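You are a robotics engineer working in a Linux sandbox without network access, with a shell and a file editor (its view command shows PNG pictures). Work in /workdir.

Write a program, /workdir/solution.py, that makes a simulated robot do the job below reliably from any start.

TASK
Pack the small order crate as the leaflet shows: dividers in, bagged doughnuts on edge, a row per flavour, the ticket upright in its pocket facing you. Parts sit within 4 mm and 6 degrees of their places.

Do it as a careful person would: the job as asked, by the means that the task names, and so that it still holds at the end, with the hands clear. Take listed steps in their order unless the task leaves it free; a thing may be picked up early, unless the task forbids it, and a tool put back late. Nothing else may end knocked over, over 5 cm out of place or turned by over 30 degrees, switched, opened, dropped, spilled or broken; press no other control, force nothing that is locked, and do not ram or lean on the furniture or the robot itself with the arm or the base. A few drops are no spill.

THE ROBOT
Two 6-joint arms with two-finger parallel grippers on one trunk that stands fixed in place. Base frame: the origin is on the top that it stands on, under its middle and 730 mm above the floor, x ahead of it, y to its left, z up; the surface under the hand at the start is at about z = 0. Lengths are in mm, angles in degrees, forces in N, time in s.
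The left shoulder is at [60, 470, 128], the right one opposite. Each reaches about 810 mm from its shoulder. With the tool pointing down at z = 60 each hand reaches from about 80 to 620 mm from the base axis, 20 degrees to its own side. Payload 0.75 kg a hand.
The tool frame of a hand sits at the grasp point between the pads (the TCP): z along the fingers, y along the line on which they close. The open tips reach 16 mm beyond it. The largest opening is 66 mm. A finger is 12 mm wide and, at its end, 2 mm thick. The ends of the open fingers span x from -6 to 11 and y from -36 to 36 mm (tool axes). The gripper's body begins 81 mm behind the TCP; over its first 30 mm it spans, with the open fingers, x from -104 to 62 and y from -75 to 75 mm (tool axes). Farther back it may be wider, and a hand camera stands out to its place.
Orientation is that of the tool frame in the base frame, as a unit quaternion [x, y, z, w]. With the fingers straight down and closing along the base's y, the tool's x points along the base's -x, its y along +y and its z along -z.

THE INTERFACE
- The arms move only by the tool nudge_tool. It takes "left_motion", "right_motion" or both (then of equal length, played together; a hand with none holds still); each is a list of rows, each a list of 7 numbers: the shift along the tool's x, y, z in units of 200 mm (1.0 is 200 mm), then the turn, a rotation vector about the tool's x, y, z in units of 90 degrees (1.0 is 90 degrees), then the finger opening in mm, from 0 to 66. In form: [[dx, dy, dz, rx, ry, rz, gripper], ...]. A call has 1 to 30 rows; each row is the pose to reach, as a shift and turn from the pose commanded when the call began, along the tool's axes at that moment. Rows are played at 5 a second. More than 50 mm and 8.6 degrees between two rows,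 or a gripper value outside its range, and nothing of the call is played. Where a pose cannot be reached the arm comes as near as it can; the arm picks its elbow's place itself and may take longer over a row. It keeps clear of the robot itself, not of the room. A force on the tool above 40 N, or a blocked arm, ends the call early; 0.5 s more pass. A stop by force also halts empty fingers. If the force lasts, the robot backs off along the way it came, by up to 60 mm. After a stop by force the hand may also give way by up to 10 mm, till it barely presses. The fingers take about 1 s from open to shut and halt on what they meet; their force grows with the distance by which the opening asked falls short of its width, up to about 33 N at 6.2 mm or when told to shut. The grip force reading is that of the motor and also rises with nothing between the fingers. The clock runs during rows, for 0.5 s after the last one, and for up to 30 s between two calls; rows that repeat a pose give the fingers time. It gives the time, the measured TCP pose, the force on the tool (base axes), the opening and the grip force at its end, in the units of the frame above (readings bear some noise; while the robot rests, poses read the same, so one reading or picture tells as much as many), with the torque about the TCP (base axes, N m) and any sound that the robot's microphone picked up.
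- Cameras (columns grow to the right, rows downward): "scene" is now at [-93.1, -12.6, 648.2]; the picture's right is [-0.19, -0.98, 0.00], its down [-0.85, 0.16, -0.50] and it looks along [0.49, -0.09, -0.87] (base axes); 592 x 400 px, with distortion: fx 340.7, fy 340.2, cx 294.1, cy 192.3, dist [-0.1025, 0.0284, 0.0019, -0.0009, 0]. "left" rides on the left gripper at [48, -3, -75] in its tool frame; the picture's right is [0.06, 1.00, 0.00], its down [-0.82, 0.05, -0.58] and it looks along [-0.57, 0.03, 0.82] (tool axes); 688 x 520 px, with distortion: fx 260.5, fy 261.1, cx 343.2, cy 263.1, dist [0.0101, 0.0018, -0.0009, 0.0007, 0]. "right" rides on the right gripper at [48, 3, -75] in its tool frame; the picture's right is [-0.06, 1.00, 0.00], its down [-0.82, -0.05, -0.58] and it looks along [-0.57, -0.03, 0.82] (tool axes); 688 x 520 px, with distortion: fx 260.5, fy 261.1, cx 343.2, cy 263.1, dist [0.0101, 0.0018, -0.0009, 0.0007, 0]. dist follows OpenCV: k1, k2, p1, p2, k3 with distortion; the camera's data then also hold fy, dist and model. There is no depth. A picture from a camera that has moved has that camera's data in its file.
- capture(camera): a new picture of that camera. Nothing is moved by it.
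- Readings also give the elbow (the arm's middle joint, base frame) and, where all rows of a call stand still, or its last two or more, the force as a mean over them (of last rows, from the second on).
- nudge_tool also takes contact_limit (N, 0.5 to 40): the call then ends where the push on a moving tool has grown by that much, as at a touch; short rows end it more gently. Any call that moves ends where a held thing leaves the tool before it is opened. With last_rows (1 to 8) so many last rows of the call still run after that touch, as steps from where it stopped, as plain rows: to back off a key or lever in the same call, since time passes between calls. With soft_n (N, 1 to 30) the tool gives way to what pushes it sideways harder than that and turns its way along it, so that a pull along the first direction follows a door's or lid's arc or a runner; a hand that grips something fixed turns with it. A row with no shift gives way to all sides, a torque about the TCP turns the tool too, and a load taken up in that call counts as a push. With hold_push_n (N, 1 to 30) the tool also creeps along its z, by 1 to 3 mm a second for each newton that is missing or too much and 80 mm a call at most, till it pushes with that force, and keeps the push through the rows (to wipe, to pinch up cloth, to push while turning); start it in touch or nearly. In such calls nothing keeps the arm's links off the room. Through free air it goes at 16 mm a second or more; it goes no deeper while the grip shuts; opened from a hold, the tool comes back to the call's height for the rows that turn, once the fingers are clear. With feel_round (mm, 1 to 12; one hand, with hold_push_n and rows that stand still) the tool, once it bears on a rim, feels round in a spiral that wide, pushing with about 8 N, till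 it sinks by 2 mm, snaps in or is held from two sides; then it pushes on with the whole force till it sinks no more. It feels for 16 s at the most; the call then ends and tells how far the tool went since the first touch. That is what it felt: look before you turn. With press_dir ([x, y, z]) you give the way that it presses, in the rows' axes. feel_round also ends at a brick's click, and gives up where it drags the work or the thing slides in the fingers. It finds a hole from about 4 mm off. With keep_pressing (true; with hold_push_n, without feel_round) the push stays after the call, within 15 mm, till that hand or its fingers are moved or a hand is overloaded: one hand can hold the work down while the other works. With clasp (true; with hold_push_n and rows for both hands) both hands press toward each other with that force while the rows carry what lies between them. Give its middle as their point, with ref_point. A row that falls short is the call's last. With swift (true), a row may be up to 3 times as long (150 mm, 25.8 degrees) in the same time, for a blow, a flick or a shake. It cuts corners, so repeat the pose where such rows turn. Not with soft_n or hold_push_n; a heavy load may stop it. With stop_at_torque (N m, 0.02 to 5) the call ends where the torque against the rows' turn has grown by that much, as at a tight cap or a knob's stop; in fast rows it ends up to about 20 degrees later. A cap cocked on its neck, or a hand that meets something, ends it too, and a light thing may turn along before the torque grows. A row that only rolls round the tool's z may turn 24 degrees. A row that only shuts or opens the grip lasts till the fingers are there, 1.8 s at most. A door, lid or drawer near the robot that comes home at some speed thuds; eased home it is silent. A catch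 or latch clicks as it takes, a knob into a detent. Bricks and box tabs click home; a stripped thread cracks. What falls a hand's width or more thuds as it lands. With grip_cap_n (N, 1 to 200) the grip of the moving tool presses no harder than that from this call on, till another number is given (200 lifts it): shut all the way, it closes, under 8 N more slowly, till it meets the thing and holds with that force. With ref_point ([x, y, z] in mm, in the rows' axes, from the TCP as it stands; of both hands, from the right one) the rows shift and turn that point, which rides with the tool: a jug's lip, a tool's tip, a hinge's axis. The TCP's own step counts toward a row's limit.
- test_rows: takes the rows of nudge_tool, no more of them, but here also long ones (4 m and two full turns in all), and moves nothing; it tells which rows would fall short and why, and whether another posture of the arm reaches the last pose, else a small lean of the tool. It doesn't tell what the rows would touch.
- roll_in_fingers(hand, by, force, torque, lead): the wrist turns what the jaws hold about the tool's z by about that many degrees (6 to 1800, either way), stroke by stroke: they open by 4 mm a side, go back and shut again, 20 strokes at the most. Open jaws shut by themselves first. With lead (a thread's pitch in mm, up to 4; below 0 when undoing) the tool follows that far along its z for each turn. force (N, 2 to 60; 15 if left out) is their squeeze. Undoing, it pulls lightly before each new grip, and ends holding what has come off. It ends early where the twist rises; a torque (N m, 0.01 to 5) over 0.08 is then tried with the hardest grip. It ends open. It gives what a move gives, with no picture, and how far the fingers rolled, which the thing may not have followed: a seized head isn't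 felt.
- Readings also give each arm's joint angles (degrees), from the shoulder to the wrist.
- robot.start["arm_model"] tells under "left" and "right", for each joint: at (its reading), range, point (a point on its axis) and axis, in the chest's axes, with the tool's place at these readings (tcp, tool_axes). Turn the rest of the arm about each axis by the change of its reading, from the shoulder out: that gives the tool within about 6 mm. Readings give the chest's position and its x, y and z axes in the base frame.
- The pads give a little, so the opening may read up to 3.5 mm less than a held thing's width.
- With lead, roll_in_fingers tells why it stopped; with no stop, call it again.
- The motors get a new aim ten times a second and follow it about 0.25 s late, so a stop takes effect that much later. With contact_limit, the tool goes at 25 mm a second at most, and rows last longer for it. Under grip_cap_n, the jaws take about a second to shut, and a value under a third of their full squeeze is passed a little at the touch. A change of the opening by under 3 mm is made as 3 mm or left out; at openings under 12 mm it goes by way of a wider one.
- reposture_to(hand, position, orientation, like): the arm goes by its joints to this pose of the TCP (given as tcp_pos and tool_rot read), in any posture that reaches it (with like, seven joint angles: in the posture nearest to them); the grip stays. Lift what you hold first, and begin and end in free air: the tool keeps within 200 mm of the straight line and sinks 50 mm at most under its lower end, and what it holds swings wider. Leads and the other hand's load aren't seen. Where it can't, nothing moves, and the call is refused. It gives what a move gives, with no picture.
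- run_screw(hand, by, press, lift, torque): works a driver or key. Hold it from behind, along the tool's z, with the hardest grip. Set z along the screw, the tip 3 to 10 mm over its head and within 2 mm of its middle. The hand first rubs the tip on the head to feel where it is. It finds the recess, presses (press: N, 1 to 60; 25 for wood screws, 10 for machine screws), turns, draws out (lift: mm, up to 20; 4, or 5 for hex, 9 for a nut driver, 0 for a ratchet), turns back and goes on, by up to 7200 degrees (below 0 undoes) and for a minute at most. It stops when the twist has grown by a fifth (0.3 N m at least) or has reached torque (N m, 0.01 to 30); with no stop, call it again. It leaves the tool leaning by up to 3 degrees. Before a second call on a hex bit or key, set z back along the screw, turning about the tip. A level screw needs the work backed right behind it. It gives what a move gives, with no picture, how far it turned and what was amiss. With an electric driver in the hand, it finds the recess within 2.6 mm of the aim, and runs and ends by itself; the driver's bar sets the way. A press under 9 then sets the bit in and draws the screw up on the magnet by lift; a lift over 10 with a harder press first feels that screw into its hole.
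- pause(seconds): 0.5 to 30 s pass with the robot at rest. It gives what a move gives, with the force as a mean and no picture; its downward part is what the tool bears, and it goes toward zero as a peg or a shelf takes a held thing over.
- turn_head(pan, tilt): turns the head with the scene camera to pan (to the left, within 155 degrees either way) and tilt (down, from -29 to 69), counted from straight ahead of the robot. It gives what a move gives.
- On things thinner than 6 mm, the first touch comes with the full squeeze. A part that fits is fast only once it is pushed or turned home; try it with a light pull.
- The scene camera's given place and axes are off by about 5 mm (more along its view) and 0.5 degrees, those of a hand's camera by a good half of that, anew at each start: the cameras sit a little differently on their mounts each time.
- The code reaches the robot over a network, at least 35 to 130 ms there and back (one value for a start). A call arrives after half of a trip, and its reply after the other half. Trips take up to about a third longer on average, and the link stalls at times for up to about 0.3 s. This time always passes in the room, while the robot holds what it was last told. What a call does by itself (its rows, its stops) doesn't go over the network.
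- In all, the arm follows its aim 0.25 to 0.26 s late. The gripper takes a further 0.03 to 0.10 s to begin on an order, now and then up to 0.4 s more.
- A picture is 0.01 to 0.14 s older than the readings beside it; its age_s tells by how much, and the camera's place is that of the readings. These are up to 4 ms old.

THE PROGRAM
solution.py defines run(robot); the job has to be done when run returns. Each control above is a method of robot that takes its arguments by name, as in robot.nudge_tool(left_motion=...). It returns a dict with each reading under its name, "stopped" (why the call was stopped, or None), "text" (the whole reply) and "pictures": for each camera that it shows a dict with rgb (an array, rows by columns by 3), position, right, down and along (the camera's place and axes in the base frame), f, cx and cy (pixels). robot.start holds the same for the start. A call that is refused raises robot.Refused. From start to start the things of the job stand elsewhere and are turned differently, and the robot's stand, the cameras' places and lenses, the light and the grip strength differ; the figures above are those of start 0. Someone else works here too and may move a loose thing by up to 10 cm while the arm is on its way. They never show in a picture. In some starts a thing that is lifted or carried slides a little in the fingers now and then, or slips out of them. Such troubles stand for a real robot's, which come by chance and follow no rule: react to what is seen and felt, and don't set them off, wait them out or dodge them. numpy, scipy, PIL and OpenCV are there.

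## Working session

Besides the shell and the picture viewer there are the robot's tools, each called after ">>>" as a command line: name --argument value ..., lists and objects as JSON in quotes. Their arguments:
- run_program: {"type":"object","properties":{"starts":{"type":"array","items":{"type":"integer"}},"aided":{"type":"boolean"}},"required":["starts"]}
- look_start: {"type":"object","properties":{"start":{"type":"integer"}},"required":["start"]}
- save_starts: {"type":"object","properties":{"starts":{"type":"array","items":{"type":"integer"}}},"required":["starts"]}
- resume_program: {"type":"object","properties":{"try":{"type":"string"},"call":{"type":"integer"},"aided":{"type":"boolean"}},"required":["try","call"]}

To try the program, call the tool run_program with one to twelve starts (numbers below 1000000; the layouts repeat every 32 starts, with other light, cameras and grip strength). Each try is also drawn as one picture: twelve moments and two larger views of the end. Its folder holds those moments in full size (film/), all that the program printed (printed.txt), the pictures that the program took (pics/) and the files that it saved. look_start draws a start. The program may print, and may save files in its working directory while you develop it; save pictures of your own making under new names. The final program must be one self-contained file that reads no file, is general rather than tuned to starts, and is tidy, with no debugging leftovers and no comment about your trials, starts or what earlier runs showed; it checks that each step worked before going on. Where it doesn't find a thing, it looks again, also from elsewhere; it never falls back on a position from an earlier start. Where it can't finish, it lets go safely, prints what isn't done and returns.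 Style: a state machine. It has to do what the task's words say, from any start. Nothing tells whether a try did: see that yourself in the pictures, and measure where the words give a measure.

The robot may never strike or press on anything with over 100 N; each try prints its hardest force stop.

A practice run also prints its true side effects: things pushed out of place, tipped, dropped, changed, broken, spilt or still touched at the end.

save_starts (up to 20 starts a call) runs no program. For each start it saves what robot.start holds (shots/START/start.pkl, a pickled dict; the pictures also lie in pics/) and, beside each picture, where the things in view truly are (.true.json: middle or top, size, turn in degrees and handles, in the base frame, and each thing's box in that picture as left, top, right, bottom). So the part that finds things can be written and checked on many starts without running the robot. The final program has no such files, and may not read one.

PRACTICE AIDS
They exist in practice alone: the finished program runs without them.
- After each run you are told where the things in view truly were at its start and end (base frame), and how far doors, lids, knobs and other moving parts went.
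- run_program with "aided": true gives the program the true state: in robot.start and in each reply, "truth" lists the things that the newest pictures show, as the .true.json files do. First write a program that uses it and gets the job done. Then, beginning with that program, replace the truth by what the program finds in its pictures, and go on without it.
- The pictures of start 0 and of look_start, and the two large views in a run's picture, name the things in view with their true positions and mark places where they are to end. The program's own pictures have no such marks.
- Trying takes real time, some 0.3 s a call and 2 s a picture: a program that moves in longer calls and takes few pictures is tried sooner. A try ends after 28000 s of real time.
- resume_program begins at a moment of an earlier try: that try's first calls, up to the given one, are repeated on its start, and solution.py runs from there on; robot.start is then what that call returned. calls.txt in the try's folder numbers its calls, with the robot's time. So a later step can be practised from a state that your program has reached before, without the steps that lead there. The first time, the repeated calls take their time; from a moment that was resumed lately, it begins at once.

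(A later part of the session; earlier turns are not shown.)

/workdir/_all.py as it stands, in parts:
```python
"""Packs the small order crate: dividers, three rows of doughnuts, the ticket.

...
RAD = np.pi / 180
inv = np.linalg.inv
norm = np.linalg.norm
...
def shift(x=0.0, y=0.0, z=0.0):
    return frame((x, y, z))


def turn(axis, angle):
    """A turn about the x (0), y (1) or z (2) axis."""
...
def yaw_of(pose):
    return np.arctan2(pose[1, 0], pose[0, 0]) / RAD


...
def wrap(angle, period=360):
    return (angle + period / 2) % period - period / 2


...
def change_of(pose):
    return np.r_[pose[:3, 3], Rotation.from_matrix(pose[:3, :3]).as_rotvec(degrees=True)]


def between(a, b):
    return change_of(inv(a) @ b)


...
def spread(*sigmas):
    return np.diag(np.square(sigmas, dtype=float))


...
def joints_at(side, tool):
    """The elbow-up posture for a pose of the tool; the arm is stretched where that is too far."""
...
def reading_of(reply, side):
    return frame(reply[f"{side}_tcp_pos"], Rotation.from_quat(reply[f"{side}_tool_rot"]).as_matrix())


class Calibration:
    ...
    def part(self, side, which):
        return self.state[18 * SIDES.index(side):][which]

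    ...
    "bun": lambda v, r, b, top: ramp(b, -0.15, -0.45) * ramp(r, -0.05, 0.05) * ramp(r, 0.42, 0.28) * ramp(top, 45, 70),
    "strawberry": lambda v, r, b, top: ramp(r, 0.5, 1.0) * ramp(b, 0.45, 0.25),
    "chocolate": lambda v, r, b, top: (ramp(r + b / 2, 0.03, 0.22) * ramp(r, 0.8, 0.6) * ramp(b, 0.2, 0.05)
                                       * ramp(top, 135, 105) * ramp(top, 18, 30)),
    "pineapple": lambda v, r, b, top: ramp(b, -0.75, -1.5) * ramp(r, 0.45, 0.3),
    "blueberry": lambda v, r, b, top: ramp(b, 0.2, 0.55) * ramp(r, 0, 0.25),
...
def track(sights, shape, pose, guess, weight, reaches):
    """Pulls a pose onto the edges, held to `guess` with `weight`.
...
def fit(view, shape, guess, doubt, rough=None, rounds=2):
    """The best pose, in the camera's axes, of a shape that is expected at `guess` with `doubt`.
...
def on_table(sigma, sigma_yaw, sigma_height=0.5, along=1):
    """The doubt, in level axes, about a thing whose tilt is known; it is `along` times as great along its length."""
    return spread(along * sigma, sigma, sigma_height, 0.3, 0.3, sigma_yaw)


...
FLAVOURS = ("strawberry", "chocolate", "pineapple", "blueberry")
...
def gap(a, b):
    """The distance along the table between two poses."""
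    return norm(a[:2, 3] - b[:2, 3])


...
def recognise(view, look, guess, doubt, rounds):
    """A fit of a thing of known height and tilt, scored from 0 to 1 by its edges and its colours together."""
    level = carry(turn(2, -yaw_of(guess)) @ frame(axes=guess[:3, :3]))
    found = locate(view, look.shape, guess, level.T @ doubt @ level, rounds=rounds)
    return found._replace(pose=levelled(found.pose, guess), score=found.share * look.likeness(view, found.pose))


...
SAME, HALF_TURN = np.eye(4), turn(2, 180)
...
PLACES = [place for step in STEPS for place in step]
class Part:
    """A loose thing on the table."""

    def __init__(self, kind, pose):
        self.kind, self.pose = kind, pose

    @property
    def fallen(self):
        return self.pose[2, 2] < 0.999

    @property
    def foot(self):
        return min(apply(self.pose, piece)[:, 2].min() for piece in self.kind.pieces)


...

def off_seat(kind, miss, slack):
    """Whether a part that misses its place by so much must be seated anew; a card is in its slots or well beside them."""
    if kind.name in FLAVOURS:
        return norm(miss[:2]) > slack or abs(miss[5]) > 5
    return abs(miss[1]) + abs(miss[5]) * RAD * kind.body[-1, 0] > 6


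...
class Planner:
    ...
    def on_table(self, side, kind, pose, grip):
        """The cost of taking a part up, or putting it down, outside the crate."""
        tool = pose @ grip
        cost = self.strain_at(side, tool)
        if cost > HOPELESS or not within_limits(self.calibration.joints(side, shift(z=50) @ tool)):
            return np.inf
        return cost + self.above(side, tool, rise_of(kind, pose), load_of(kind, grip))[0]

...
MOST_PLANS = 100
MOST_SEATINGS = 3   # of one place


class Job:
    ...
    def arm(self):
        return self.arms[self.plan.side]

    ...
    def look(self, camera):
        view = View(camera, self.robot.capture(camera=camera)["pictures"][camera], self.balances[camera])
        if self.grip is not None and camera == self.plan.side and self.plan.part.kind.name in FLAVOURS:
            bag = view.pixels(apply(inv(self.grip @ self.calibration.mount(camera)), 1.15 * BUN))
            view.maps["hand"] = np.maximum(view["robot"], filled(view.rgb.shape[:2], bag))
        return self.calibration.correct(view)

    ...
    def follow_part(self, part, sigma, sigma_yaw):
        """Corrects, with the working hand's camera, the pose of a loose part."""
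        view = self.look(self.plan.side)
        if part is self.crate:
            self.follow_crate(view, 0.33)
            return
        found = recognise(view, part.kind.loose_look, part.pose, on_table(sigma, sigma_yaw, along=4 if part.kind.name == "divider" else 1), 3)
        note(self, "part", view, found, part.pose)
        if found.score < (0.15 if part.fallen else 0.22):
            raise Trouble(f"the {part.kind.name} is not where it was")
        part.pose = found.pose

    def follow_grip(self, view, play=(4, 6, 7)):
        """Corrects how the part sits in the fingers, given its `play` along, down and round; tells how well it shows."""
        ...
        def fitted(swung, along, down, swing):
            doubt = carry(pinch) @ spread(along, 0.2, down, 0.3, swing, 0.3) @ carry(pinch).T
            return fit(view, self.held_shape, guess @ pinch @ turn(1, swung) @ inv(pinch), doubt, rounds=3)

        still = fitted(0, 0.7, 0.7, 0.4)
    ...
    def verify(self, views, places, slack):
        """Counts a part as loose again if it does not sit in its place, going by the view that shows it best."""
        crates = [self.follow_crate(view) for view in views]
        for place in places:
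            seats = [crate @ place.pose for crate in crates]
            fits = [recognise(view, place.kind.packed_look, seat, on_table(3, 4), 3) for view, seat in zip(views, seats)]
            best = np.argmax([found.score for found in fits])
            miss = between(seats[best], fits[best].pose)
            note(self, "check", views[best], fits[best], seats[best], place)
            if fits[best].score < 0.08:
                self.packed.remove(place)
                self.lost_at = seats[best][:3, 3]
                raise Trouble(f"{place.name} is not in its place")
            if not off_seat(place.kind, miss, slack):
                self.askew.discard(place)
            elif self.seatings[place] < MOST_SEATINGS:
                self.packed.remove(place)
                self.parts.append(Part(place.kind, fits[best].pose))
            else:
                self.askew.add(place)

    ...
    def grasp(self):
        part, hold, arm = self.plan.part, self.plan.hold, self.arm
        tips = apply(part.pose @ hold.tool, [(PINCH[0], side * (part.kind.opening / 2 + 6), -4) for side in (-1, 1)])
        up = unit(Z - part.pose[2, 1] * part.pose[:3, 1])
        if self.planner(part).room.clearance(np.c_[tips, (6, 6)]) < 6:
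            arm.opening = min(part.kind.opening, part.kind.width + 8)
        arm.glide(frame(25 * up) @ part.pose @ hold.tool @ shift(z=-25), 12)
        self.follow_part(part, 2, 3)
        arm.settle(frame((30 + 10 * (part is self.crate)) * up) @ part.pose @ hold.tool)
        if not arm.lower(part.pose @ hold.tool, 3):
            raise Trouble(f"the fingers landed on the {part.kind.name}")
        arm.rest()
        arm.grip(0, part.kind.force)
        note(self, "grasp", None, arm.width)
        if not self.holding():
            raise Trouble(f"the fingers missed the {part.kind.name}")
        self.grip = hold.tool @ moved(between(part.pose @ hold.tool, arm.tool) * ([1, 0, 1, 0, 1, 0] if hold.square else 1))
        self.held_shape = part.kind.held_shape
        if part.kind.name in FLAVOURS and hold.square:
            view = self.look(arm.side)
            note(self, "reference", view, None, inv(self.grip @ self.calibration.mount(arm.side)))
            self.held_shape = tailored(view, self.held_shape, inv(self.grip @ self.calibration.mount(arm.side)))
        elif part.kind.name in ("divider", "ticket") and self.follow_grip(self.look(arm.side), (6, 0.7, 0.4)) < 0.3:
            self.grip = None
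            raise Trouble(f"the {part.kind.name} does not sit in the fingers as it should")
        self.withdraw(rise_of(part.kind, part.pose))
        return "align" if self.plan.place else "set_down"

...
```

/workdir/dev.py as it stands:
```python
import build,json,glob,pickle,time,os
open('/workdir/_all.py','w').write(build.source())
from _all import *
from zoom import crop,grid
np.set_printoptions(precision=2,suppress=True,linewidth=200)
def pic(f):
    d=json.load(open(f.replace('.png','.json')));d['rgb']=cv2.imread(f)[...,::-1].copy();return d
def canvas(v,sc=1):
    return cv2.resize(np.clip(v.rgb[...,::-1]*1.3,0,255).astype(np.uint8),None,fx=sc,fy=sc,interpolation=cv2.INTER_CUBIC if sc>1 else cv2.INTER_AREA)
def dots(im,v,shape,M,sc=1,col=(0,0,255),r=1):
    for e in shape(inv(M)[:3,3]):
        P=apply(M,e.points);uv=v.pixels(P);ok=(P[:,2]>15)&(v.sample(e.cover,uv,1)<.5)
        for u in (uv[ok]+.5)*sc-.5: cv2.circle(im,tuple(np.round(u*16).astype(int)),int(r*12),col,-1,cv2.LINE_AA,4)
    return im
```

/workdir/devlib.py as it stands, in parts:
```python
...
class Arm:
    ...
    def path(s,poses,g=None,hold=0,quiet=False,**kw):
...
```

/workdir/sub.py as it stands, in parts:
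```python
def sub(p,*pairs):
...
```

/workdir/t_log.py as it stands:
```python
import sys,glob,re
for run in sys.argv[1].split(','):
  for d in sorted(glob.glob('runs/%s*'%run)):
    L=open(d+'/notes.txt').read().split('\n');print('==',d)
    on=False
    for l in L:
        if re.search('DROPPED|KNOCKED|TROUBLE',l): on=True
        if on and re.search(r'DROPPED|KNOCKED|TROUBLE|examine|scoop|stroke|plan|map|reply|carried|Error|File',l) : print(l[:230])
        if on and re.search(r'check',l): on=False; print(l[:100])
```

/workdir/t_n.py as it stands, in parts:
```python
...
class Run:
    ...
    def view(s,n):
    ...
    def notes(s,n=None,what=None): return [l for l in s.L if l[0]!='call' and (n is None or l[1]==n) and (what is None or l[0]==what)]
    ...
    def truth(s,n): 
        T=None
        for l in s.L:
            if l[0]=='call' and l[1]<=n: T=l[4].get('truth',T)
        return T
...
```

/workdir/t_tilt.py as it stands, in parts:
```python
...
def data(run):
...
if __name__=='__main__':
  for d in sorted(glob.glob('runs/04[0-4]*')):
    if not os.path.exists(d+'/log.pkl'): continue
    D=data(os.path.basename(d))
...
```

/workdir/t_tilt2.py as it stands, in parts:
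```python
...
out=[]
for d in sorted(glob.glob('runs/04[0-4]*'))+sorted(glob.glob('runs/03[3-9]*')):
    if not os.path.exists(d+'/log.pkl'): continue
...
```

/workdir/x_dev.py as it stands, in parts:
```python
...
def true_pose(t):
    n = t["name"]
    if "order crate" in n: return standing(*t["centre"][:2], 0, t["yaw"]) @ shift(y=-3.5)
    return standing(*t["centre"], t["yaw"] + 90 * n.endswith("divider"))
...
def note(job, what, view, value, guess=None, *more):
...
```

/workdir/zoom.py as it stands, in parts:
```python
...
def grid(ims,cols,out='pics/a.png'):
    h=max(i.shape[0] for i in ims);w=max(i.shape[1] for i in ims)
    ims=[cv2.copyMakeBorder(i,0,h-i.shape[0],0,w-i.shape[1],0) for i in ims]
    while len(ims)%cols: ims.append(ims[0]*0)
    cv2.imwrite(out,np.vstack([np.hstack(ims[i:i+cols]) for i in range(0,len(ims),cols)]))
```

View /workdir/pics/a.png

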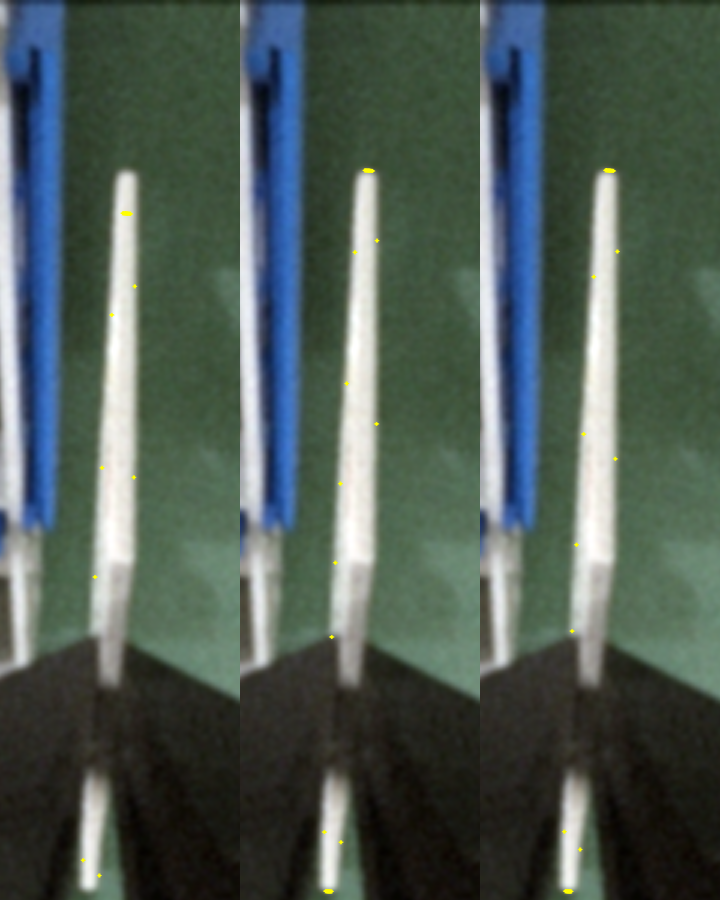

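```bash
cd /workdir && export OMP_NUM_THREADS=1 OPENBLAS_NUM_THREADS=1 && cat sub.py && sed -n 44,102p parts/p1*.py && python - <<'E'
from sub import sub
sub('p8',
('''            return fit(view, self.held_shape, guess @ pinch @ turn(1, swung) @ inv(pinch), doubt, rounds=3)
''','''            found = fit(view, self.held_shape, guess @ pinch @ turn(1, swung) @ inv(pinch), doubt, rounds=3)
            return found._replace(score=found.score - (swung / swing) ** 2 / 2)
'''),
('''        elif part.kind.name in ("divider", "ticket") and self.follow_grip(self.look(arm.side), (6, 0.7, 0.4)) < 0.3:
''','''        elif part.kind.name in CARD_PLAY and self.follow_grip(self.look(arm.side), CARD_PLAY[part.kind.name]) < 0.3:
'''),
('''MOST_SEATINGS = 3   # of one place
''','''MOST_SEATINGS = 3   # of one place
CARD_PLAY = {"divider": (6, 0.7, 0.4), "ticket": (2, 2, 0.4)}    # in fingers that have just shut
'''),
('''            miss = between(seats[best], fits[best].pose)
''','''            miss = inv(seats[best]) @ fits[best].pose
            if len(views) > 1:
                miss = misfit([(view, inv(view.pose) @ seat) for view, seat in zip(views, seats)], place.kind, miss)
                note(self, "misfit", None, change_of(miss))
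'''),
('''            if not off_seat(place.kind, miss, slack):
''','''            if not off_seat(place.kind, change_of(miss), slack):
'''),
('''                self.parts.append(Part(place.kind, fits[best].pose))
''','''                self.parts.append(Part(place.kind, seats[best] @ miss, in_crate=True))
'''),
('''        found = recognise(view, part.kind.loose_look, part.pose,''','''        found = recognise(view, part.look, part.pose,'''),
)
sub('p6',
('''    """A loose thing on the table."""

    def __init__(self, kind, pose):
        self.kind, self.pose = kind, pose

    @property
    def fallen(self):
        return self.pose[2, 2] < 0.999
''','''    """A thing that is yet to be put in its place."""

    def __init__(self, kind, pose, in_crate=False):
        self.kind, self.pose = kind, pose
        self.look = kind.packed_look if in_crate else kind.loose_look

    @property
    def fallen(self):
        return self.kind.name in FLAVOURS and self.pose[2, 2] < 0.999
'''),
('''def off_seat(kind, miss, slack):
    """Whether a part that misses its place by so much must be seated anew; a card is in its slots or well beside them."""
    if kind.name in FLAVOURS:
        return norm(miss[:2]) > slack or abs(miss[5]) > 5
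    return abs(miss[1]) + abs(miss[5]) * RAD * kind.body[-1, 0] > 6
''','''def misfit(sights, kind, guess):
    """The pose of a packed part in its seat, from several sights of the seat; the ticket may have jammed aslant."""
    doubt, seeds = on_table(8, 12), [guess @ turn(2, angle) for angle in (0, -6, 6)]
    if kind.name == "ticket":
        doubt, seeds = spread(8, 4, 6, 2, 20, 4), seeds + [turn(1, angle) @ shift(z=abs(angle) / 2) for angle in range(-40, 41, 4)]
    return max((track(sights, kind.packed_look.shape, seed, SAME, inv(doubt), (7, 5, 3, 2, 2)) for seed in seeds), key=lambda f: f.score).pose


def off_seat(kind, miss, slack):
    """Whether a part that misses its place by so much must be seated anew; a card is in its slots or well beside them."""
    if kind.name in FLAVOURS:
        return norm(miss[:2]) > slack or abs(miss[5]) > 4.2
    return abs(miss[1]) + abs(miss[5]) * RAD * kind.body[-1, 0] > 6 or miss[2] > slack or abs(miss[4]) > 5
'''))
E
cat > t_tilt3.py <<'E'
from t_tilt import *
out=[]
for d in sorted(glob.glob('runs/04[0-4]*'))+sorted(glob.glob('runs/03[3-9]*')):
    if not os.path.exists(d+'/log.pkl'): continue
    D=data(os.path.basename(d))
    if D is None: continue
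    R,n,views,crates=D
    T=R.truth(n)
    if not T: continue
    C=[true_pose(t) for t in T if 'order crate' in t['name']][0]
    for place,l in zip(PLACES,R.notes(n,'check')):
        k=place.kind
        TT=[t for t in T if k.name+' doughnut' in t['name'] or t['name'].endswith(k.name)]
        if not TT: continue
        t=min(TT,key=lambda t:gap(true_pose(t),C@place.pose)); P=true_pose(t)
        if abs(wrap(yaw_of(P)-yaw_of(C@place.pose)))>90: P=P@HALF_TURN
        true=between(C@place.pose,P); true[3]=t['tilt']
        m=change_of(misfit([(v,inv(v.pose)@c@place.pose) for v,c in zip(views,crates)],k,inv(l[6])@l[5][0]))
        out.append((os.path.basename(d),place.name,k.name,true,m,off_seat(k,m,3.4)))
for name in ('divider','strawberry','chocolate','pineapple','ticket'):
    e=np.array([x[4]-x[3] for x in out if x[2]==name and x[3][3]<5]); print(name,'mean',e.mean(0).round(1),'sd',e.std(0).round(1),'max',abs(e).max(0).round(1))
for x in out:
    if x[5] or abs(x[3][5])>2.5 or norm(x[3][:2])>3.2 or x[3][3]>1 : print(x[0],x[1],'true',x[3].round(1),x[4].round(1),x[5])
E
python t_tilt3.py
```

```text
def sub(p,*pairs):
    import glob
    p=glob.glob('/workdir/parts/'+p+'*')[0] if len(p)==2 else p
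    s=open(p).read()
    for a,b in pairs:
        assert a in s,(p,a)
        s=s.replace(a,b)
    open(p,'w').write(s)
def standing(x, y, z, yaw):
    return shift(x, y, z) @ turn(2, yaw)


def yaw_of(pose):
    return np.arctan2(pose[1, 0], pose[0, 0]) / RAD


def levelled(pose, like):
    """A pose with the height and the tilt of another."""
    return standing(*pose[:2, 3], like[2, 3], yaw_of(pose @ inv(like))) @ frame(axes=like[:3, :3])


def tilt_of(direction):
    """The angle from straight up."""
    return np.arccos(np.clip(direction[2], -1, 1)) / RAD


def wrap(angle, period=360):
    return (angle + period / 2) % period - period / 2


def apply(pose, points):
    return np.asarray(points, float) @ pose[:3, :3].T + pose[:3, 3]


def moved(change):
    return frame(change[:3], cv2.Rodrigues(np.asarray(change[3:], float) * RAD)[0])


def change_of(pose):
    return np.r_[pose[:3, 3], Rotation.from_matrix(pose[:3, :3]).as_rotvec(degrees=True)]


def between(a, b):
    return change_of(inv(a) @ b)


def carry(pose):
    """The matrix that takes small changes from the axes of `pose` to those it is given in."""
    axes, matrix = pose[:3, :3], np.zeros((6, 6))
    matrix[:3, :3] = matrix[3:, 3:] = axes
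    matrix[:3, 3:] = np.cross(pose[:3, 3], axes.T).T * RAD
    return matrix


def spread(*sigmas):
    return np.diag(np.square(sigmas, dtype=float))


def ramp(value, low, high):
    """0 at `low`, 1 at `high`, clipped beyond."""
    return np.clip((value - low) / (high - low), 0, 1)


def unit(vectors):
    return vectors / (norm(vectors, axis=-1, keepdims=True) + 1e-9)


divider mean [ 0.4 -0.1 -0.7  0.   0.  -0. ] sd [0.8 0.5 0.  0.1 0.  0.2] max [1.8 1.1 0.8 0.3 0.  1. ]
strawberry mean [-0.4  0.2 -0.7  0.  -0.   0.3] sd [0.5 0.6 0.  0.  0.  1. ] max [1.5 1.7 0.7 0.  0.  3.6]
chocolate mean [-0.1  0.4 -0.7  0.  -0.   0.6] sd [0.4 0.7 0.  0.  0.  0.7] max [1.2 2.6 0.7 0.  0.  2.4]
pineapple mean [ 0.2 -0.1 -0.7 -0.   0.   0.2] sd [0.4 0.7 0.  0.  0.  0.9] max [1.2 1.8 0.7 0.  0.  2.5]
ticket mean [0.  0.2 0.5 0.9 0.3 0.1] sd [0.7 1.2 0.5 2.1 0.9 0.6] max [1.6 3.4 1.6 3.9 2.5 1.4]
043_start28 the middle chocolate doughnut true [-2.   2.5  0.7  0.   0.   0. ] [-1.8  4.4 -0.   0.   0.  -0.2] True
043_start28 the far pineapple doughnut true [0.  3.5 0.7 0.  0.  0. ] [ 1.1  1.7  0.  -0.  -0.   1.4] False
044_start104 the middle chocolate doughnut true [-2.3 -0.4  0.7  0.   0.  -6. ] [-1.4  0.2 -0.   0.  -0.  -4.8] True
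044_start114 the ticket true [-3.   0.9 11.  22.   0.   0. ] [ -3.8   0.6   9.5  -0.6 -22.1   0.2] True
044_start121 the ticket true [-1.  -0.1  0.   3.   0.   0. ] [-0.8  1.   0.8  0.1  1.   0.3] False
034_start19 the near strawberry doughnut true [-2.   3.   0.7  0.   0.   0. ] [-1.8  2.6 -0.   0.  -0.   0.6] False
```

```bash
cd /workdir && export OMP_NUM_THREADS=1 OPENBLAS_NUM_THREADS=1 && python t_log.py 044_start113 | cut -c1-220 | head -90; cat t_near.py; cat t_blk.py; cat x_knock.py; cat x_drop.py
```

```text
== runs/044_start113
[239] TROUBLE grasp: the left arm was stopped (stopped: stopped in row 9 (left hand): the held thing left the tool; the commanded pose is now the measured one)
[251] map suspects [array([360.4, 333.1]), array([230.8, 348.2]), array([512.1, 123.1]), array([180.9, 529.4]), array([279.4, 734.8])] trays [array([279.4, 184. ]), array([ 280.4, -268.5])] 
[257] examine chocolate [360.4 333.1] score 0.62 share 0.66 (array([367.9, 331.4,  35.7]), array([  0.6,   0.7, 100. ]), 'TRUE [367. 333.  36.] tilt 0 yaw 0.0')
[257] plan chocolate [367.9 331.4] left lean 0 True grasp rest 1 cost 0.0 the middle chocolate doughnut true-err [ 0.9 -1.6  0.  -1.7] tilt 0
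[283] check the middle chocolate doughnut 0.50 score 0.47 [ 0.3 -0.3  0.1] true-err [ 0.1 -0.5 -0.6 
[440] TROUBLE grasp: the right arm was stopped (stopped: stopped in row 8 (right hand): the held thing left the tool; the commanded pose is now the measured one)
[451] map suspects [array([ 156.6, -336.1]), array([  87.6, -329.1]), array([ 296.1, -388.3]), array([ 523.4, -197. ]), array([524.7, -87.1])] trays [array([ 280.3, -268.2]), array([279.5, 183.8])] 
[458] examine pineapple [ 156.6 -336.1] score 0.53 share 0.70 (array([ 156.9, -363.5,   38.2]), array([-38.5,  57.7, -72.1]), 'TRUE [ 157. -362.   39.] tilt 135 yaw -48.0')
[458] plan pineapple [ 156.9 -363.5] right lean 105 False grasp rest 0 cost 11.6 [ 520. -430.] true-err [ -1.1   1.1  -0.8 -27.1] tilt 135
  reply test_rows {'right hand would fall short': "row 2, 3 (row 2: the arm would meet the robot's body; short by 11.0 mm and 0.0 degrees; no clear posture reaches the last pose from here; it does with the tool turned by
[462] plan pineapple [ 156.4 -362.9] right lean -105 False grasp rest 0 cost 25.4 [ 520. -430.] true-err [ -0.9   0.3  -0.8 -27.6] tilt 135
  reply test_rows {'right hand would fall short': "row 2, 3 (row 2: the arm would meet the robot's body; short by 13.0 mm and 0.0 degrees; no clear posture reaches the last pose from here; it does with the tool turned by
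[465] plan pineapple [ 158.2 -362.5] right lean 120 False grasp rest 0 cost 24.7 [ 520. -430.] true-err [ -1.9  -1.3  -0.8 -27.5] tilt 135
  reply test_rows {'right hand would fall short': "row 2, 3 (row 2: the arm would meet the robot's body; short by 16.0 mm and 0.0 degrees; no clear posture reaches the last pose from here; it does with the tool turned by
[468] plan pineapple [ 156.3 -363. ] right lean -90 False scoop rest 0 cost 33.0 [  40. -220.] true-err [ -0.9   0.5  -0.8 -27.5] tilt 135
[477] stroke [ 14.3 -35.3  11.9  -0.1  -0.    0.3]
[479] scoop 59.1
[481] scoop 12.4
[493] examine pineapple [ 155.5 -363.8] score 0.62 share 0.72 (array([ 135.3, -342.6,   26.7]), array([-28.9,  89.9, -32.8]), 'TRUE [ 134. -341.   28.] tilt 106 yaw -44.0')
[493] plan pineapple [ 135.3 -342.6] right lean 0 False scoop rest 1 cost 10.0 [  40. -190.] true-err [ -2.1   0.2  -1.3 -15.5] tilt 106
[501] stroke [-8.3  6.8 21.   3.1 -0.1  0.2]
[503] scoop 62.2
  reply nudge_tool {'stopped in row 6 (right hand)': 'the held thing left the tool; the commanded pose is now the measured one'}
[506] scoop 44.2
  reply nudge_tool {'stopped in row 4 (right hand)': 'the held thing left the tool; the commanded pose is now the measured one'}
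[508] TROUBLE scoop: the right arm was stopped (stopped: stopped in row 4 (right hand): the held thing left the tool; the commanded pose is now the measured one)
  reply nudge_tool {'stopped in row 4 (right hand)': 'the held thing left the tool; the commanded pose is now the measured one'}
[511] TROUBLE recover: the right arm was stopped (stopped: stopped in row 4 (right hand): the held thing left the tool; the commanded pose is now the measured one)
[561] map suspects [array([ 127.2, -311.4]), array([ 297.5, -387.1]), array([ 511. , -195.4]), array([522.8, -84.6]), array([513.3, 123.2])] trays [array([279.7, 186.8]), array([ 277.8, -266.4])] 
[569] examine pineapple [ 127.2 -311.4] score 0.69 share 0.80 (array([ 130.1, -320.4,   18.5]), array([-3.4, 99.9,  1.5]), 'TRUE [ 129. -319.   21.] tilt 90 yaw -78.0')
[569] plan pineapple [ 130.1 -320.4] right lean 0 False scoop rest 1 cost 5.1 [  40. -190.] true-err [-1.5 -0.8 -0.5 -0.9] tilt 90
  reply nudge_tool {'stopped in row 29 (right hand)': 'the held thing left the tool; the commanded pose is now the measured one'}
[577] stroke [-1.1 27.  20.4  0.  -0.4 -0. ]
[579] scoop 59.8
  reply nudge_tool {'stopped in row 4 (right hand)': 'the held thing left the tool; the commanded pose is now the measured one'}
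[582] scoop 49.1
  reply nudge_tool {'stopped in row 5 (right hand)': 'the held thing left the tool; the commanded pose is now the measured one'}
[584] TROUBLE scoop: the right arm was stopped (stopped: stopped in row 5 (right hand): the held thing left the tool; the commanded pose is now the measured one)
  reply nudge_tool {'stopped in row 8 (right hand)': 'the arm was blocked (upper arm on something outside); the commanded pose is now the measured one'}
[588] TROUBLE recover: the right arm was stopped (stopped: stopped in row 8 (right hand): the arm was blocked (upper arm on something outside); the commanded pose is now the measured one)
  reply nudge_tool {'stopped in row 7 (right hand)': 'the arm was blocked (upper arm on something outside); the commanded pose is now the measured one'}
[591] TROUBLE recover: the right arm was stopped (stopped: stopped in row 7 (right hand): the arm was blocked (upper arm on something outside); the commanded pose is now the measured one)
[640] map suspects [array([ 113.9, -316.1]), array([ 295.3, -387.7]), array([ 505. , -192.8]), array([523.4, -84.5]), array([513.5, 123.3])] trays [array([ 278.8, -266.5]), array([278.5, 186.3])] 
[649] examine pineapple [ 113.9 -316.1] score 0.61 share 0.72 (array([ 116.8, -325.1,   18.8]), array([-5.7, 99.8, -0.9]), 'TRUE [ 115. -324.   21.] tilt 90 yaw -78.0')
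[649] plan pineapple [ 116.8 -325.1] right lean 0 False scoop rest 1 cost 5.2 [  40. -190.] true-err [-1.4 -1.5 -0.5 -1.6] tilt 90
[657] stroke [  1.  -25.7  19.9  -0.3   0.5  -0.2]
[659] scoop 64.8
  reply nudge_tool {'stopped in row 4 (right hand)': 'the held thing left the tool; the commanded pose is now the measured one'}
[662] scoop 16.2
  reply nudge_tool {'stopped in row 6 (right hand)': 'the arm was blocked (upper arm on something outside); the commanded pose is now the measured one'}
[665] TROUBLE scoop: the right arm was stopped (stopped: stopped in row 6 (right hand): the arm was blocked (upper arm on something outside); the commanded pose is now the measured one)
  reply nudge_tool {'stopped in row 7 (right hand)': 'the arm was blocked (upper arm on something outside); the commanded pose is now the measured one'}
[668] TROUBLE recover: the right arm was stopped (stopped: stopped in row 7 (right hand): the arm was blocked (upper arm on something outside); the commanded pose is now the measured one)
  reply nudge_tool {'stopped in row 9 (right hand)': 'the arm was blocked (upper arm on something outside); the commanded pose is now the measured one'}
[671] TROUBLE recover: the right arm was stopped (stopped: stopped in row 9 (right hand): the arm was blocked (upper arm on something outside); the commanded pose is now the measured one)
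  reply nudge_tool {'stopped in row 8 (right hand)': 'the arm was blocked (upper arm on something outside); the commanded pose is now the measured one'}
[674] TROUBLE recover: the right arm was stopped (stopped: stopped in row 8 (right hand): the arm was blocked (upper arm on something outside); the commanded pose is now the measured one)
  File "solution.py", line 2151, in run
  File "solution.py", line 2078, in run
    note(job, "TROUBLE", None, f"{state}: {trouble}")
  File "solution.py", line 2136, in note
    if job.total > 24 or job.troubles > 8: raise SystemError("dev limit")
SystemError: dev limit
from t_plan import *
def trial(seed):
    rnd=np.random.default_rng(seed);s=seed%32;C,B,T=W[s]
    crate=[standing(*t['centre'][:2],0,t['yaw']) for t in T if 'order crate' in t['name']][0]
    side=SIDES[rnd.integers(2)];a=rnd.uniform(-10,110)*(1 if side=='right' else -1);r=rnd.uniform(132,175);flat=seed%2
    pose=frame(SHOULDERS[side]*(1,1,0))@turn(2,a)@shift(r+15*flat,0,21 if flat else 36)@turn(2,rnd.uniform(0,180))@turn(0,90*flat)
    room=Room(C,B+[(q,crate) for q in CRATE_PIECES])
    if room.heights[footprint(box(30,15,-30,30),pose)].max()>0: return ''
    part=Part(KINDS['chocolate'],pose);o='%d %s a%.0f r%.0f yaw%.0f %s'%(seed,side[0],a,r+15*flat,wrap(yaw_of(pose)-a,180),'flat' if flat else 'up');t0=time.time()
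    P=Planner(Calibration({}),room,[])
    for _ in range(4):
        if part.fallen: plan=P.righting(part,PLACES[6],crate)
        else:
            plan=P.next_move([part],[PLACES[6]],crate)
            if plan.cost>18: plan=cheapest([plan,P.freeing(part)])
        if plan.side is None or plan.cost>HOPELESS: o+=' NONE';break
        o+=' | %s %s %.1f steep %.0f by %.0f'%(plan.side[0],plan.hold.state,plan.cost,tilt_of(-(part.pose@plan.hold.tool)[:3,2]),gap(part.pose,plan.goal))
        if plan.hold.state!='drag': break
        part.pose=plan.goal
    return o+' %.0fs'%(time.time()-t0)
if __name__=='__main__':
    with Pool(2) as p: print('\n'.join(l for l in p.map(trial,range(int(sys.argv[1]),int(sys.argv[2])),1) if l))
from t_n import *
for run in sys.argv[1:]:
    R=Run(run)
    for l in R.L:
        if l[0]=='call' and l[4].get('stopped') and 'blocked' in l[4]['stopped']:
            r=l[4]; side='right' if 'right' in l[4]['stopped'] else 'left'
            j=joints_at(side,reading_of(r,side)); sh,el,wr,t=links(side,j)
            print(run,l[1],l[4]['stopped'][35:80],j,'elbow',el[:3,3],r[side+'_elbow'],'corner',apply(sh,Z*300))
# ---- fault injection: a doughnut is knocked flat before it is fetched
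RND = np.random.default_rng(int(time.time()))
_approach = Job.approach
def approach(job):
    part, hold, arm = job.plan.part, job.plan.hold, job.arm
    n = sum("KNOCKED" in l for l in LINES)
    if part.kind.name in FLAVOURS and not part.fallen and n < 4 and not getattr(job, "just", 0) and not covers(job.crate.kind.body, job.crate.pose, part.pose):
        pl = job.planner(part); far = RND.uniform(15, 45)
        def tool(s, y, z=8): return part.pose @ shift(0, s * y, z) @ hold.tool
        ways = [s for s in (-1, 1) if pl.room.clearance(np.array([[*apply(part.pose, (0, s * (far + 25), 20)), 33], [*apply(part.pose, (0, -s * 30, 30)), 6]])) > 0
                and all(pl.strain_at(arm.side, tool(s, y, z)) < 6 for y, z in ((-32, 8), (far, 8), (far, 70)))]
        ontray = [s for s in ways if pl.room.clearance(np.array([[*apply(part.pose, (0, s * 45, 0))[:2], 20, 25]])) < -12]
        if ways and RND.random() < (1 if ontray else 0.3):
            s = RND.choice(ontray or ways); arm.opening = 3
            job.go_to(arm.side, job.above(tool(s, -32), 70)); arm.glide(tool(s, -32), 8); arm.glide(tool(s, -8, 12), 4, free=False); arm.glide(tool(s, far, 20), 5, free=False); job.withdraw(70)
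            say("KNOCKED", part.pose[:3, 3]); job.just = 1
    return _approach(job)
Job.approach = approach
_check = Job.check
def check(job):
    job.just = 0
    return _check(job)
Job.check = check
# ---- fault injection: the fingers let go during a carry
RND = np.random.default_rng(int(time.time()))
_send = Arm.send
def send(s, poses, **o):
    if getattr(s, "drop", None) is not None and s.opening == 0 and len(poses) > 3 and not o and s.tool[2, 3] > 70:
        if s.drop >= 1: s.drop -= 1; return _send(s, poses, **o)
        k = int(s.drop * (len(poses) - 1)) + 1; s.drop = None
        if k > 2: _send(s, poses[:k - 2])
        part = (poses[max(k - 2, 0):k + 3] + [poses[-1]] * 5)[:5]
        rows = s.rows(part)
        for r in rows[2:]: r[6] = 60
        try: s.reply = s.robot.nudge_tool(**{s.side + "_motion": rows})
        except s.robot.Refused: s.reply = s.robot.nudge_tool(**{s.side + "_motion": [[0] * 6 + [60]]})
        s.reply = s.robot.nudge_tool(**{s.side + "_motion": [[0] * 6 + [0]]})
        s.command = None
        say("DROPPED at", s.tool[:3, 3])
        raise Stopped("dropped on purpose")
    return _send(s, poses, **o)
Arm.send = send
_approach = Job.approach
def approach(job):
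    job.drops = getattr(job, "drops", 0) + sum("DROPPED" in l for l in LINES) * 0
    n = sum("DROPPED" in l for l in LINES)
    for arm in job.arms.values(): arm.drop = None
    if job.plan.part.kind.name in FLAVOURS and job.plan.place and n < 4 and RND.random() < 0.4:
        job.arm.drop = RND.uniform(0.1, 0.95) + (RND.random() < 0.4)
    return _approach(job)
Job.approach = approach
```

```bash
cd /workdir && export OMP_NUM_THREADS=1 OPENBLAS_NUM_THREADS=1 && python t_blk.py 044_start113; cat > t_z.py <<'E'
from t_n import *
R=Run('044_start113')
print({k:v[0] for k,v in R.files.items() if 560<k<590 or 640<k<670})
for l in R.L:
    if l[0]=='call' and (569<l[1]<592 or 650<l[1]<668):
        r=l[4]
        t=[(np.round(x['centre']).tolist(),x.get('tilt')) for x in r.get('truth',[]) if 'pineapple' in x['name'] and x['centre'][0]<200]
        if 'right_tcp_pos' in r: print(l[1],l[2][:6],{k:v for k,v in l[3].items() if k in('hold_push_n',)},np.round(r['right_tcp_pos']),r['right_grip_width'],np.round(r['right_ft_force']),joints_at('right',reading_of(r,'right')).round(),t,(r.get('stopped') or '')[30:70])
ns=[k for k in R.files if 560<k<590]
grid([canvas(R.view(n)) for n in ns[-4:]],2)
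E
python t_z.py
```

```text
044_start113 588 arm was blocked (upper arm on something outsi [ 52.43 -23.08 137.15  15.85  82.45 -53.54] elbow [  21.69 -519.8   427.33] [21.9, -519.0, 428.0] corner [ -11.71 -563.22  403.99]
044_start113 591 arm was blocked (upper arm on something outsi [ 54.23 -21.45 132.63  15.22  86.93 -49.64] elbow [  28.29 -514.03  429.  ] [28.1, -513.9, 429.0] corner [  -4.11 -559.    407.23]
044_start113 665 arm was blocked (upper arm on something outsi [ 51.86 -23.03 145.36  15.82  75.1  124.41] elbow [  21.38 -519.19  427.39] [21.1, -518.8, 426.8] corner [ -12.47 -562.29  404.1 ]
044_start113 668 arm was blocked (upper arm on something outsi [ 53.47 -21.33 141.19  15.84  79.67 127.46] elbow [  28.06 -513.12  429.11] [28.0, -513.0, 429.1] corner [  -4.95 -557.7   407.45]
044_start113 671 arm was blocked (upper arm on something outsi [ 53.44 -22.94 136.53  14.26  87.23 130.23] elbow [  23.03 -519.86  427.49] [22.9, -520.0, 428.1] corner [  -9.64 -563.91  404.28]
044_start113 674 arm was blocked (upper arm on something outsi [ 55.03 -21.31 131.48  14.05  92.56 133.49] elbow [  29.31 -513.88  429.13] [28.8, -513.9, 428.9] corner [  -2.49 -559.34  407.49]
{561: 'right', 564: 'right', 567: 'right', 569: 'right', 571: 'right', 574: 'right', 643: 'right', 646: 'right', 649: 'right', 651: 'right', 654: 'right'}
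570 nudge_ {} [ 162. -302.  180.] 56.0 [1. 2. 0.] [ 46. -14. 119.  13. 101. -54.] [([159.0, -118.0, 40.0], 0), ([129.0, -319.0, 21.0], 90)] 
573 nudge_ {} [ 144. -305.   91.] 66.0 [1. 2. 1.] [ 47. -16. 137.  15.  75. -59.] [([159.0, -118.0, 40.0], 0), ([129.0, -319.0, 21.0], 90)] 
575 nudge_ {} [ 148. -307.   69.] 66.0 [0. 1. 1.] [ 47. -13. 139.  15.  70. -61.] [([159.0, -118.0, 40.0], 0), ([129.0, -319.0, 21.0], 90)] 
576 nudge_ {} [ 146. -306.   55.] 66.0 [1. 0. 3.] [ 47. -11. 141.  15.  67. -62.] [([159.0, -118.0, 40.0], 0), ([129.0, -319.0, 21.0], 90)] 
577 nudge_ {'hold_push_n': 4} [ 114. -311.   45.] 62.2 [-0.  0.  2.] [ 52. -14. 146.  18.  63. -58.] [([159.0, -118.0, 40.0], 0), ([110.0, -323.0, 27.0], 66)] : the held thing left the tool; the comm
578 repost {} [ 114. -311.   45.] 62.2 [-2.  0.  0.] [ 52. -14. 146.  18.  63. -59.] [([159.0, -118.0, 40.0], 0), ([110.0, -323.0, 27.0], 66)] 
579 nudge_ {} [ 114. -311.   46.] 59.8 [-0. -0.  3.] [ 52. -14. 146.  18.  64. -59.] [([159.0, -118.0, 40.0], 0), ([110.0, -324.0, 27.0], 65)] 
580 nudge_ {} [ 114. -312.   54.] 49.6 [ 1. -1. -0.] [ 53. -15. 145.  17.  66. -58.] [([159.0, -118.0, 40.0], 0), ([104.0, -326.0, 30.0], 59)]  the held thing left the tool; the comma
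581 repost {} [ 114. -312.   54.] 49.1 [-0. -1.  1.] [ 52. -15. 145.  17.  66. -58.] [([159.0, -118.0, 40.0], 0), ([104.0, -327.0, 30.0], 58)] 
582 nudge_ {} [ 114. -312.   54.] 49.1 [-1.  1.  1.] [ 52. -15. 145.  17.  66. -58.] [([159.0, -118.0, 40.0], 0), ([104.0, -327.0, 30.0], 58)] 
583 nudge_ {} [ 113. -312.   70.] 39.4 [ 0.  0. -2.] [ 52. -18. 144.  17.  70. -57.] [([159.0, -118.0, 40.0], 0), ([101.0, -326.0, 35.0], 41)] 
584 nudge_ {} [ 113. -312.   88.] 27.2 [-0.  1. -3.] [ 53. -20. 142.  16.  74. -55.] [([159.0, -118.0, 40.0], 0), ([105.0, -325.0, 36.0], 38)]  the held thing left the tool; the comma
585 repost {} [ 113. -312.   89.] 15.3 [-1. -0. -1.] [ 53. -20. 142.  16.  74. -55.] [([159.0, -118.0, 40.0], 0), ([115.0, -324.0, 21.0], 90)] 
586 nudge_ {} [ 113. -312.   89.] 0.0 [ 0.  0. -0.] [ 52. -20. 142.  16.  74. -56.] [([159.0, -118.0, 40.0], 0), ([115.0, -324.0, 21.0], 90)] 
587 nudge_ {} [ 113. -312.   89.] 56.2 [ 0. -0.  1.] [ 52. -20. 142.  16.  74. -56.] [([159.0, -118.0, 40.0], 0), ([115.0, -324.0, 21.0], 90)] 
588 nudge_ {} [ 113. -312.  120.] 56.2 [ 1.  0. -1.] [ 52. -23. 137.  16.  82. -54.] [([159.0, -118.0, 40.0], 0), ([115.0, -324.0, 21.0], 90)]  the arm was blocked (upper arm on somet
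589 repost {} [ 113. -312.  120.] 56.2 [-0.  0. -0.] [ 52. -23. 137.  16.  83. -53.] [([159.0, -118.0, 40.0], 0), ([115.0, -324.0, 21.0], 90)] 
590 nudge_ {} [ 113. -312.  120.] 56.2 [-0.  1.  0.] [ 52. -23. 137.  16.  83. -53.] [([159.0, -118.0, 40.0], 0), ([115.0, -324.0, 21.0], 90)] 
591 nudge_ {} [ 114. -305.  137.] 56.2 [-1. -2. -0.] [ 54. -21. 133.  15.  87. -50.] [([159.0, -118.0, 40.0], 0), ([115.0, -324.0, 21.0], 90)]  the arm was blocked (upper arm on somet
653 nudge_ {} [ 134. -323.   89.] 66.0 [ 2.  2. -0.] [ 46. -20. 141.  14.  76. 120.] [([159.0, -118.0, 40.0], 0), ([115.0, -324.0, 21.0], 90)] 
655 nudge_ {} [ 136. -327.   68.] 66.0 [0. 1. 2.] [ 45. -17. 143.  14.  71. 118.] [([159.0, -118.0, 40.0], 0), ([115.0, -324.0, 21.0], 90)] 
656 nudge_ {} [ 134. -325.   55.] 66.0 [0. 0. 2.] [ 46. -15. 145.  15.  68. 118.] [([159.0, -118.0, 40.0], 0), ([115.0, -324.0, 21.0], 90)] 
657 nudge_ {'hold_push_n': 4} [ 103. -330.   45.] 65.0 [4. 2. 5.] [ 52. -18. 150.  17.  64. 121.] [([159.0, -118.0, 40.0], 0), ([94.0, -327.0, 21.0], 90)] 
658 repost {} [ 103. -330.   45.] 65.0 [-0. -1.  3.] [ 52. -18. 150.  17.  64. 121.] [([159.0, -118.0, 40.0], 0), ([94.0, -327.0, 21.0], 90)] 
659 nudge_ {} [ 103. -330.   45.] 64.8 [ 0. -2.  3.] [ 52. -19. 150.  17.  64. 121.] [([159.0, -118.0, 40.0], 0), ([94.0, -327.0, 21.0], 89)] 
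660 nudge_ {} [ 104. -329.   55.] 54.7 [ 0.  0. -2.] [ 51. -20. 149.  17.  66. 122.] [([159.0, -118.0, 40.0], 0), ([90.0, -327.0, 21.0], 90)]  the held thing left the tool; the comma
661 repost {} [ 104. -329.   56.] 42.7 [-0. -1.  0.] [ 51. -20. 149.  17.  67. 121.] [([159.0, -118.0, 40.0], 0), ([85.0, -328.0, 21.0], 90)] 
662 nudge_ {} [ 105. -329.   56.] 16.2 [2. 0. 2.] [ 51. -20. 149.  17.  66. 121.] [([159.0, -118.0, 40.0], 0), ([78.0, -328.0, 21.0], 90)] 
663 nudge_ {} [ 103. -329.   71.] 0.3 [ 1.  1. -2.] [ 52. -23. 147.  16.  71. 123.] [([159.0, -118.0, 40.0], 0), ([78.0, -328.0, 21.0], 90)] 
664 nudge_ {} [ 103. -329.   72.] 65.9 [ 1.  1. -3.] [ 52. -23. 147.  16.  71. 123.] [([159.0, -118.0, 40.0], 0), ([78.0, -328.0, 21.0], 90)] 
665 nudge_ {} [ 102. -331.   83.] 65.9 [0. 1. 0.] [ 52. -23. 145.  16.  75. 124.] [([159.0, -118.0, 40.0], 0), ([78.0, -328.0, 21.0], 90)]  the arm was blocked (upper arm on somet
666 repost {} [ 102. -331.   83.] 65.9 [-0.  0. -1.] [ 52. -23. 145.  16.  75. 124.] [([159.0, -118.0, 40.0], 0), ([78.0, -328.0, 21.0], 90)] 
667 nudge_ {} [ 102. -331.   83.] 65.9 [1. 0. 0.] [ 52. -23. 145.  16.  75. 124.] [([159.0, -118.0, 40.0], 0), ([78.0, -328.0, 21.0], 90)] 
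```

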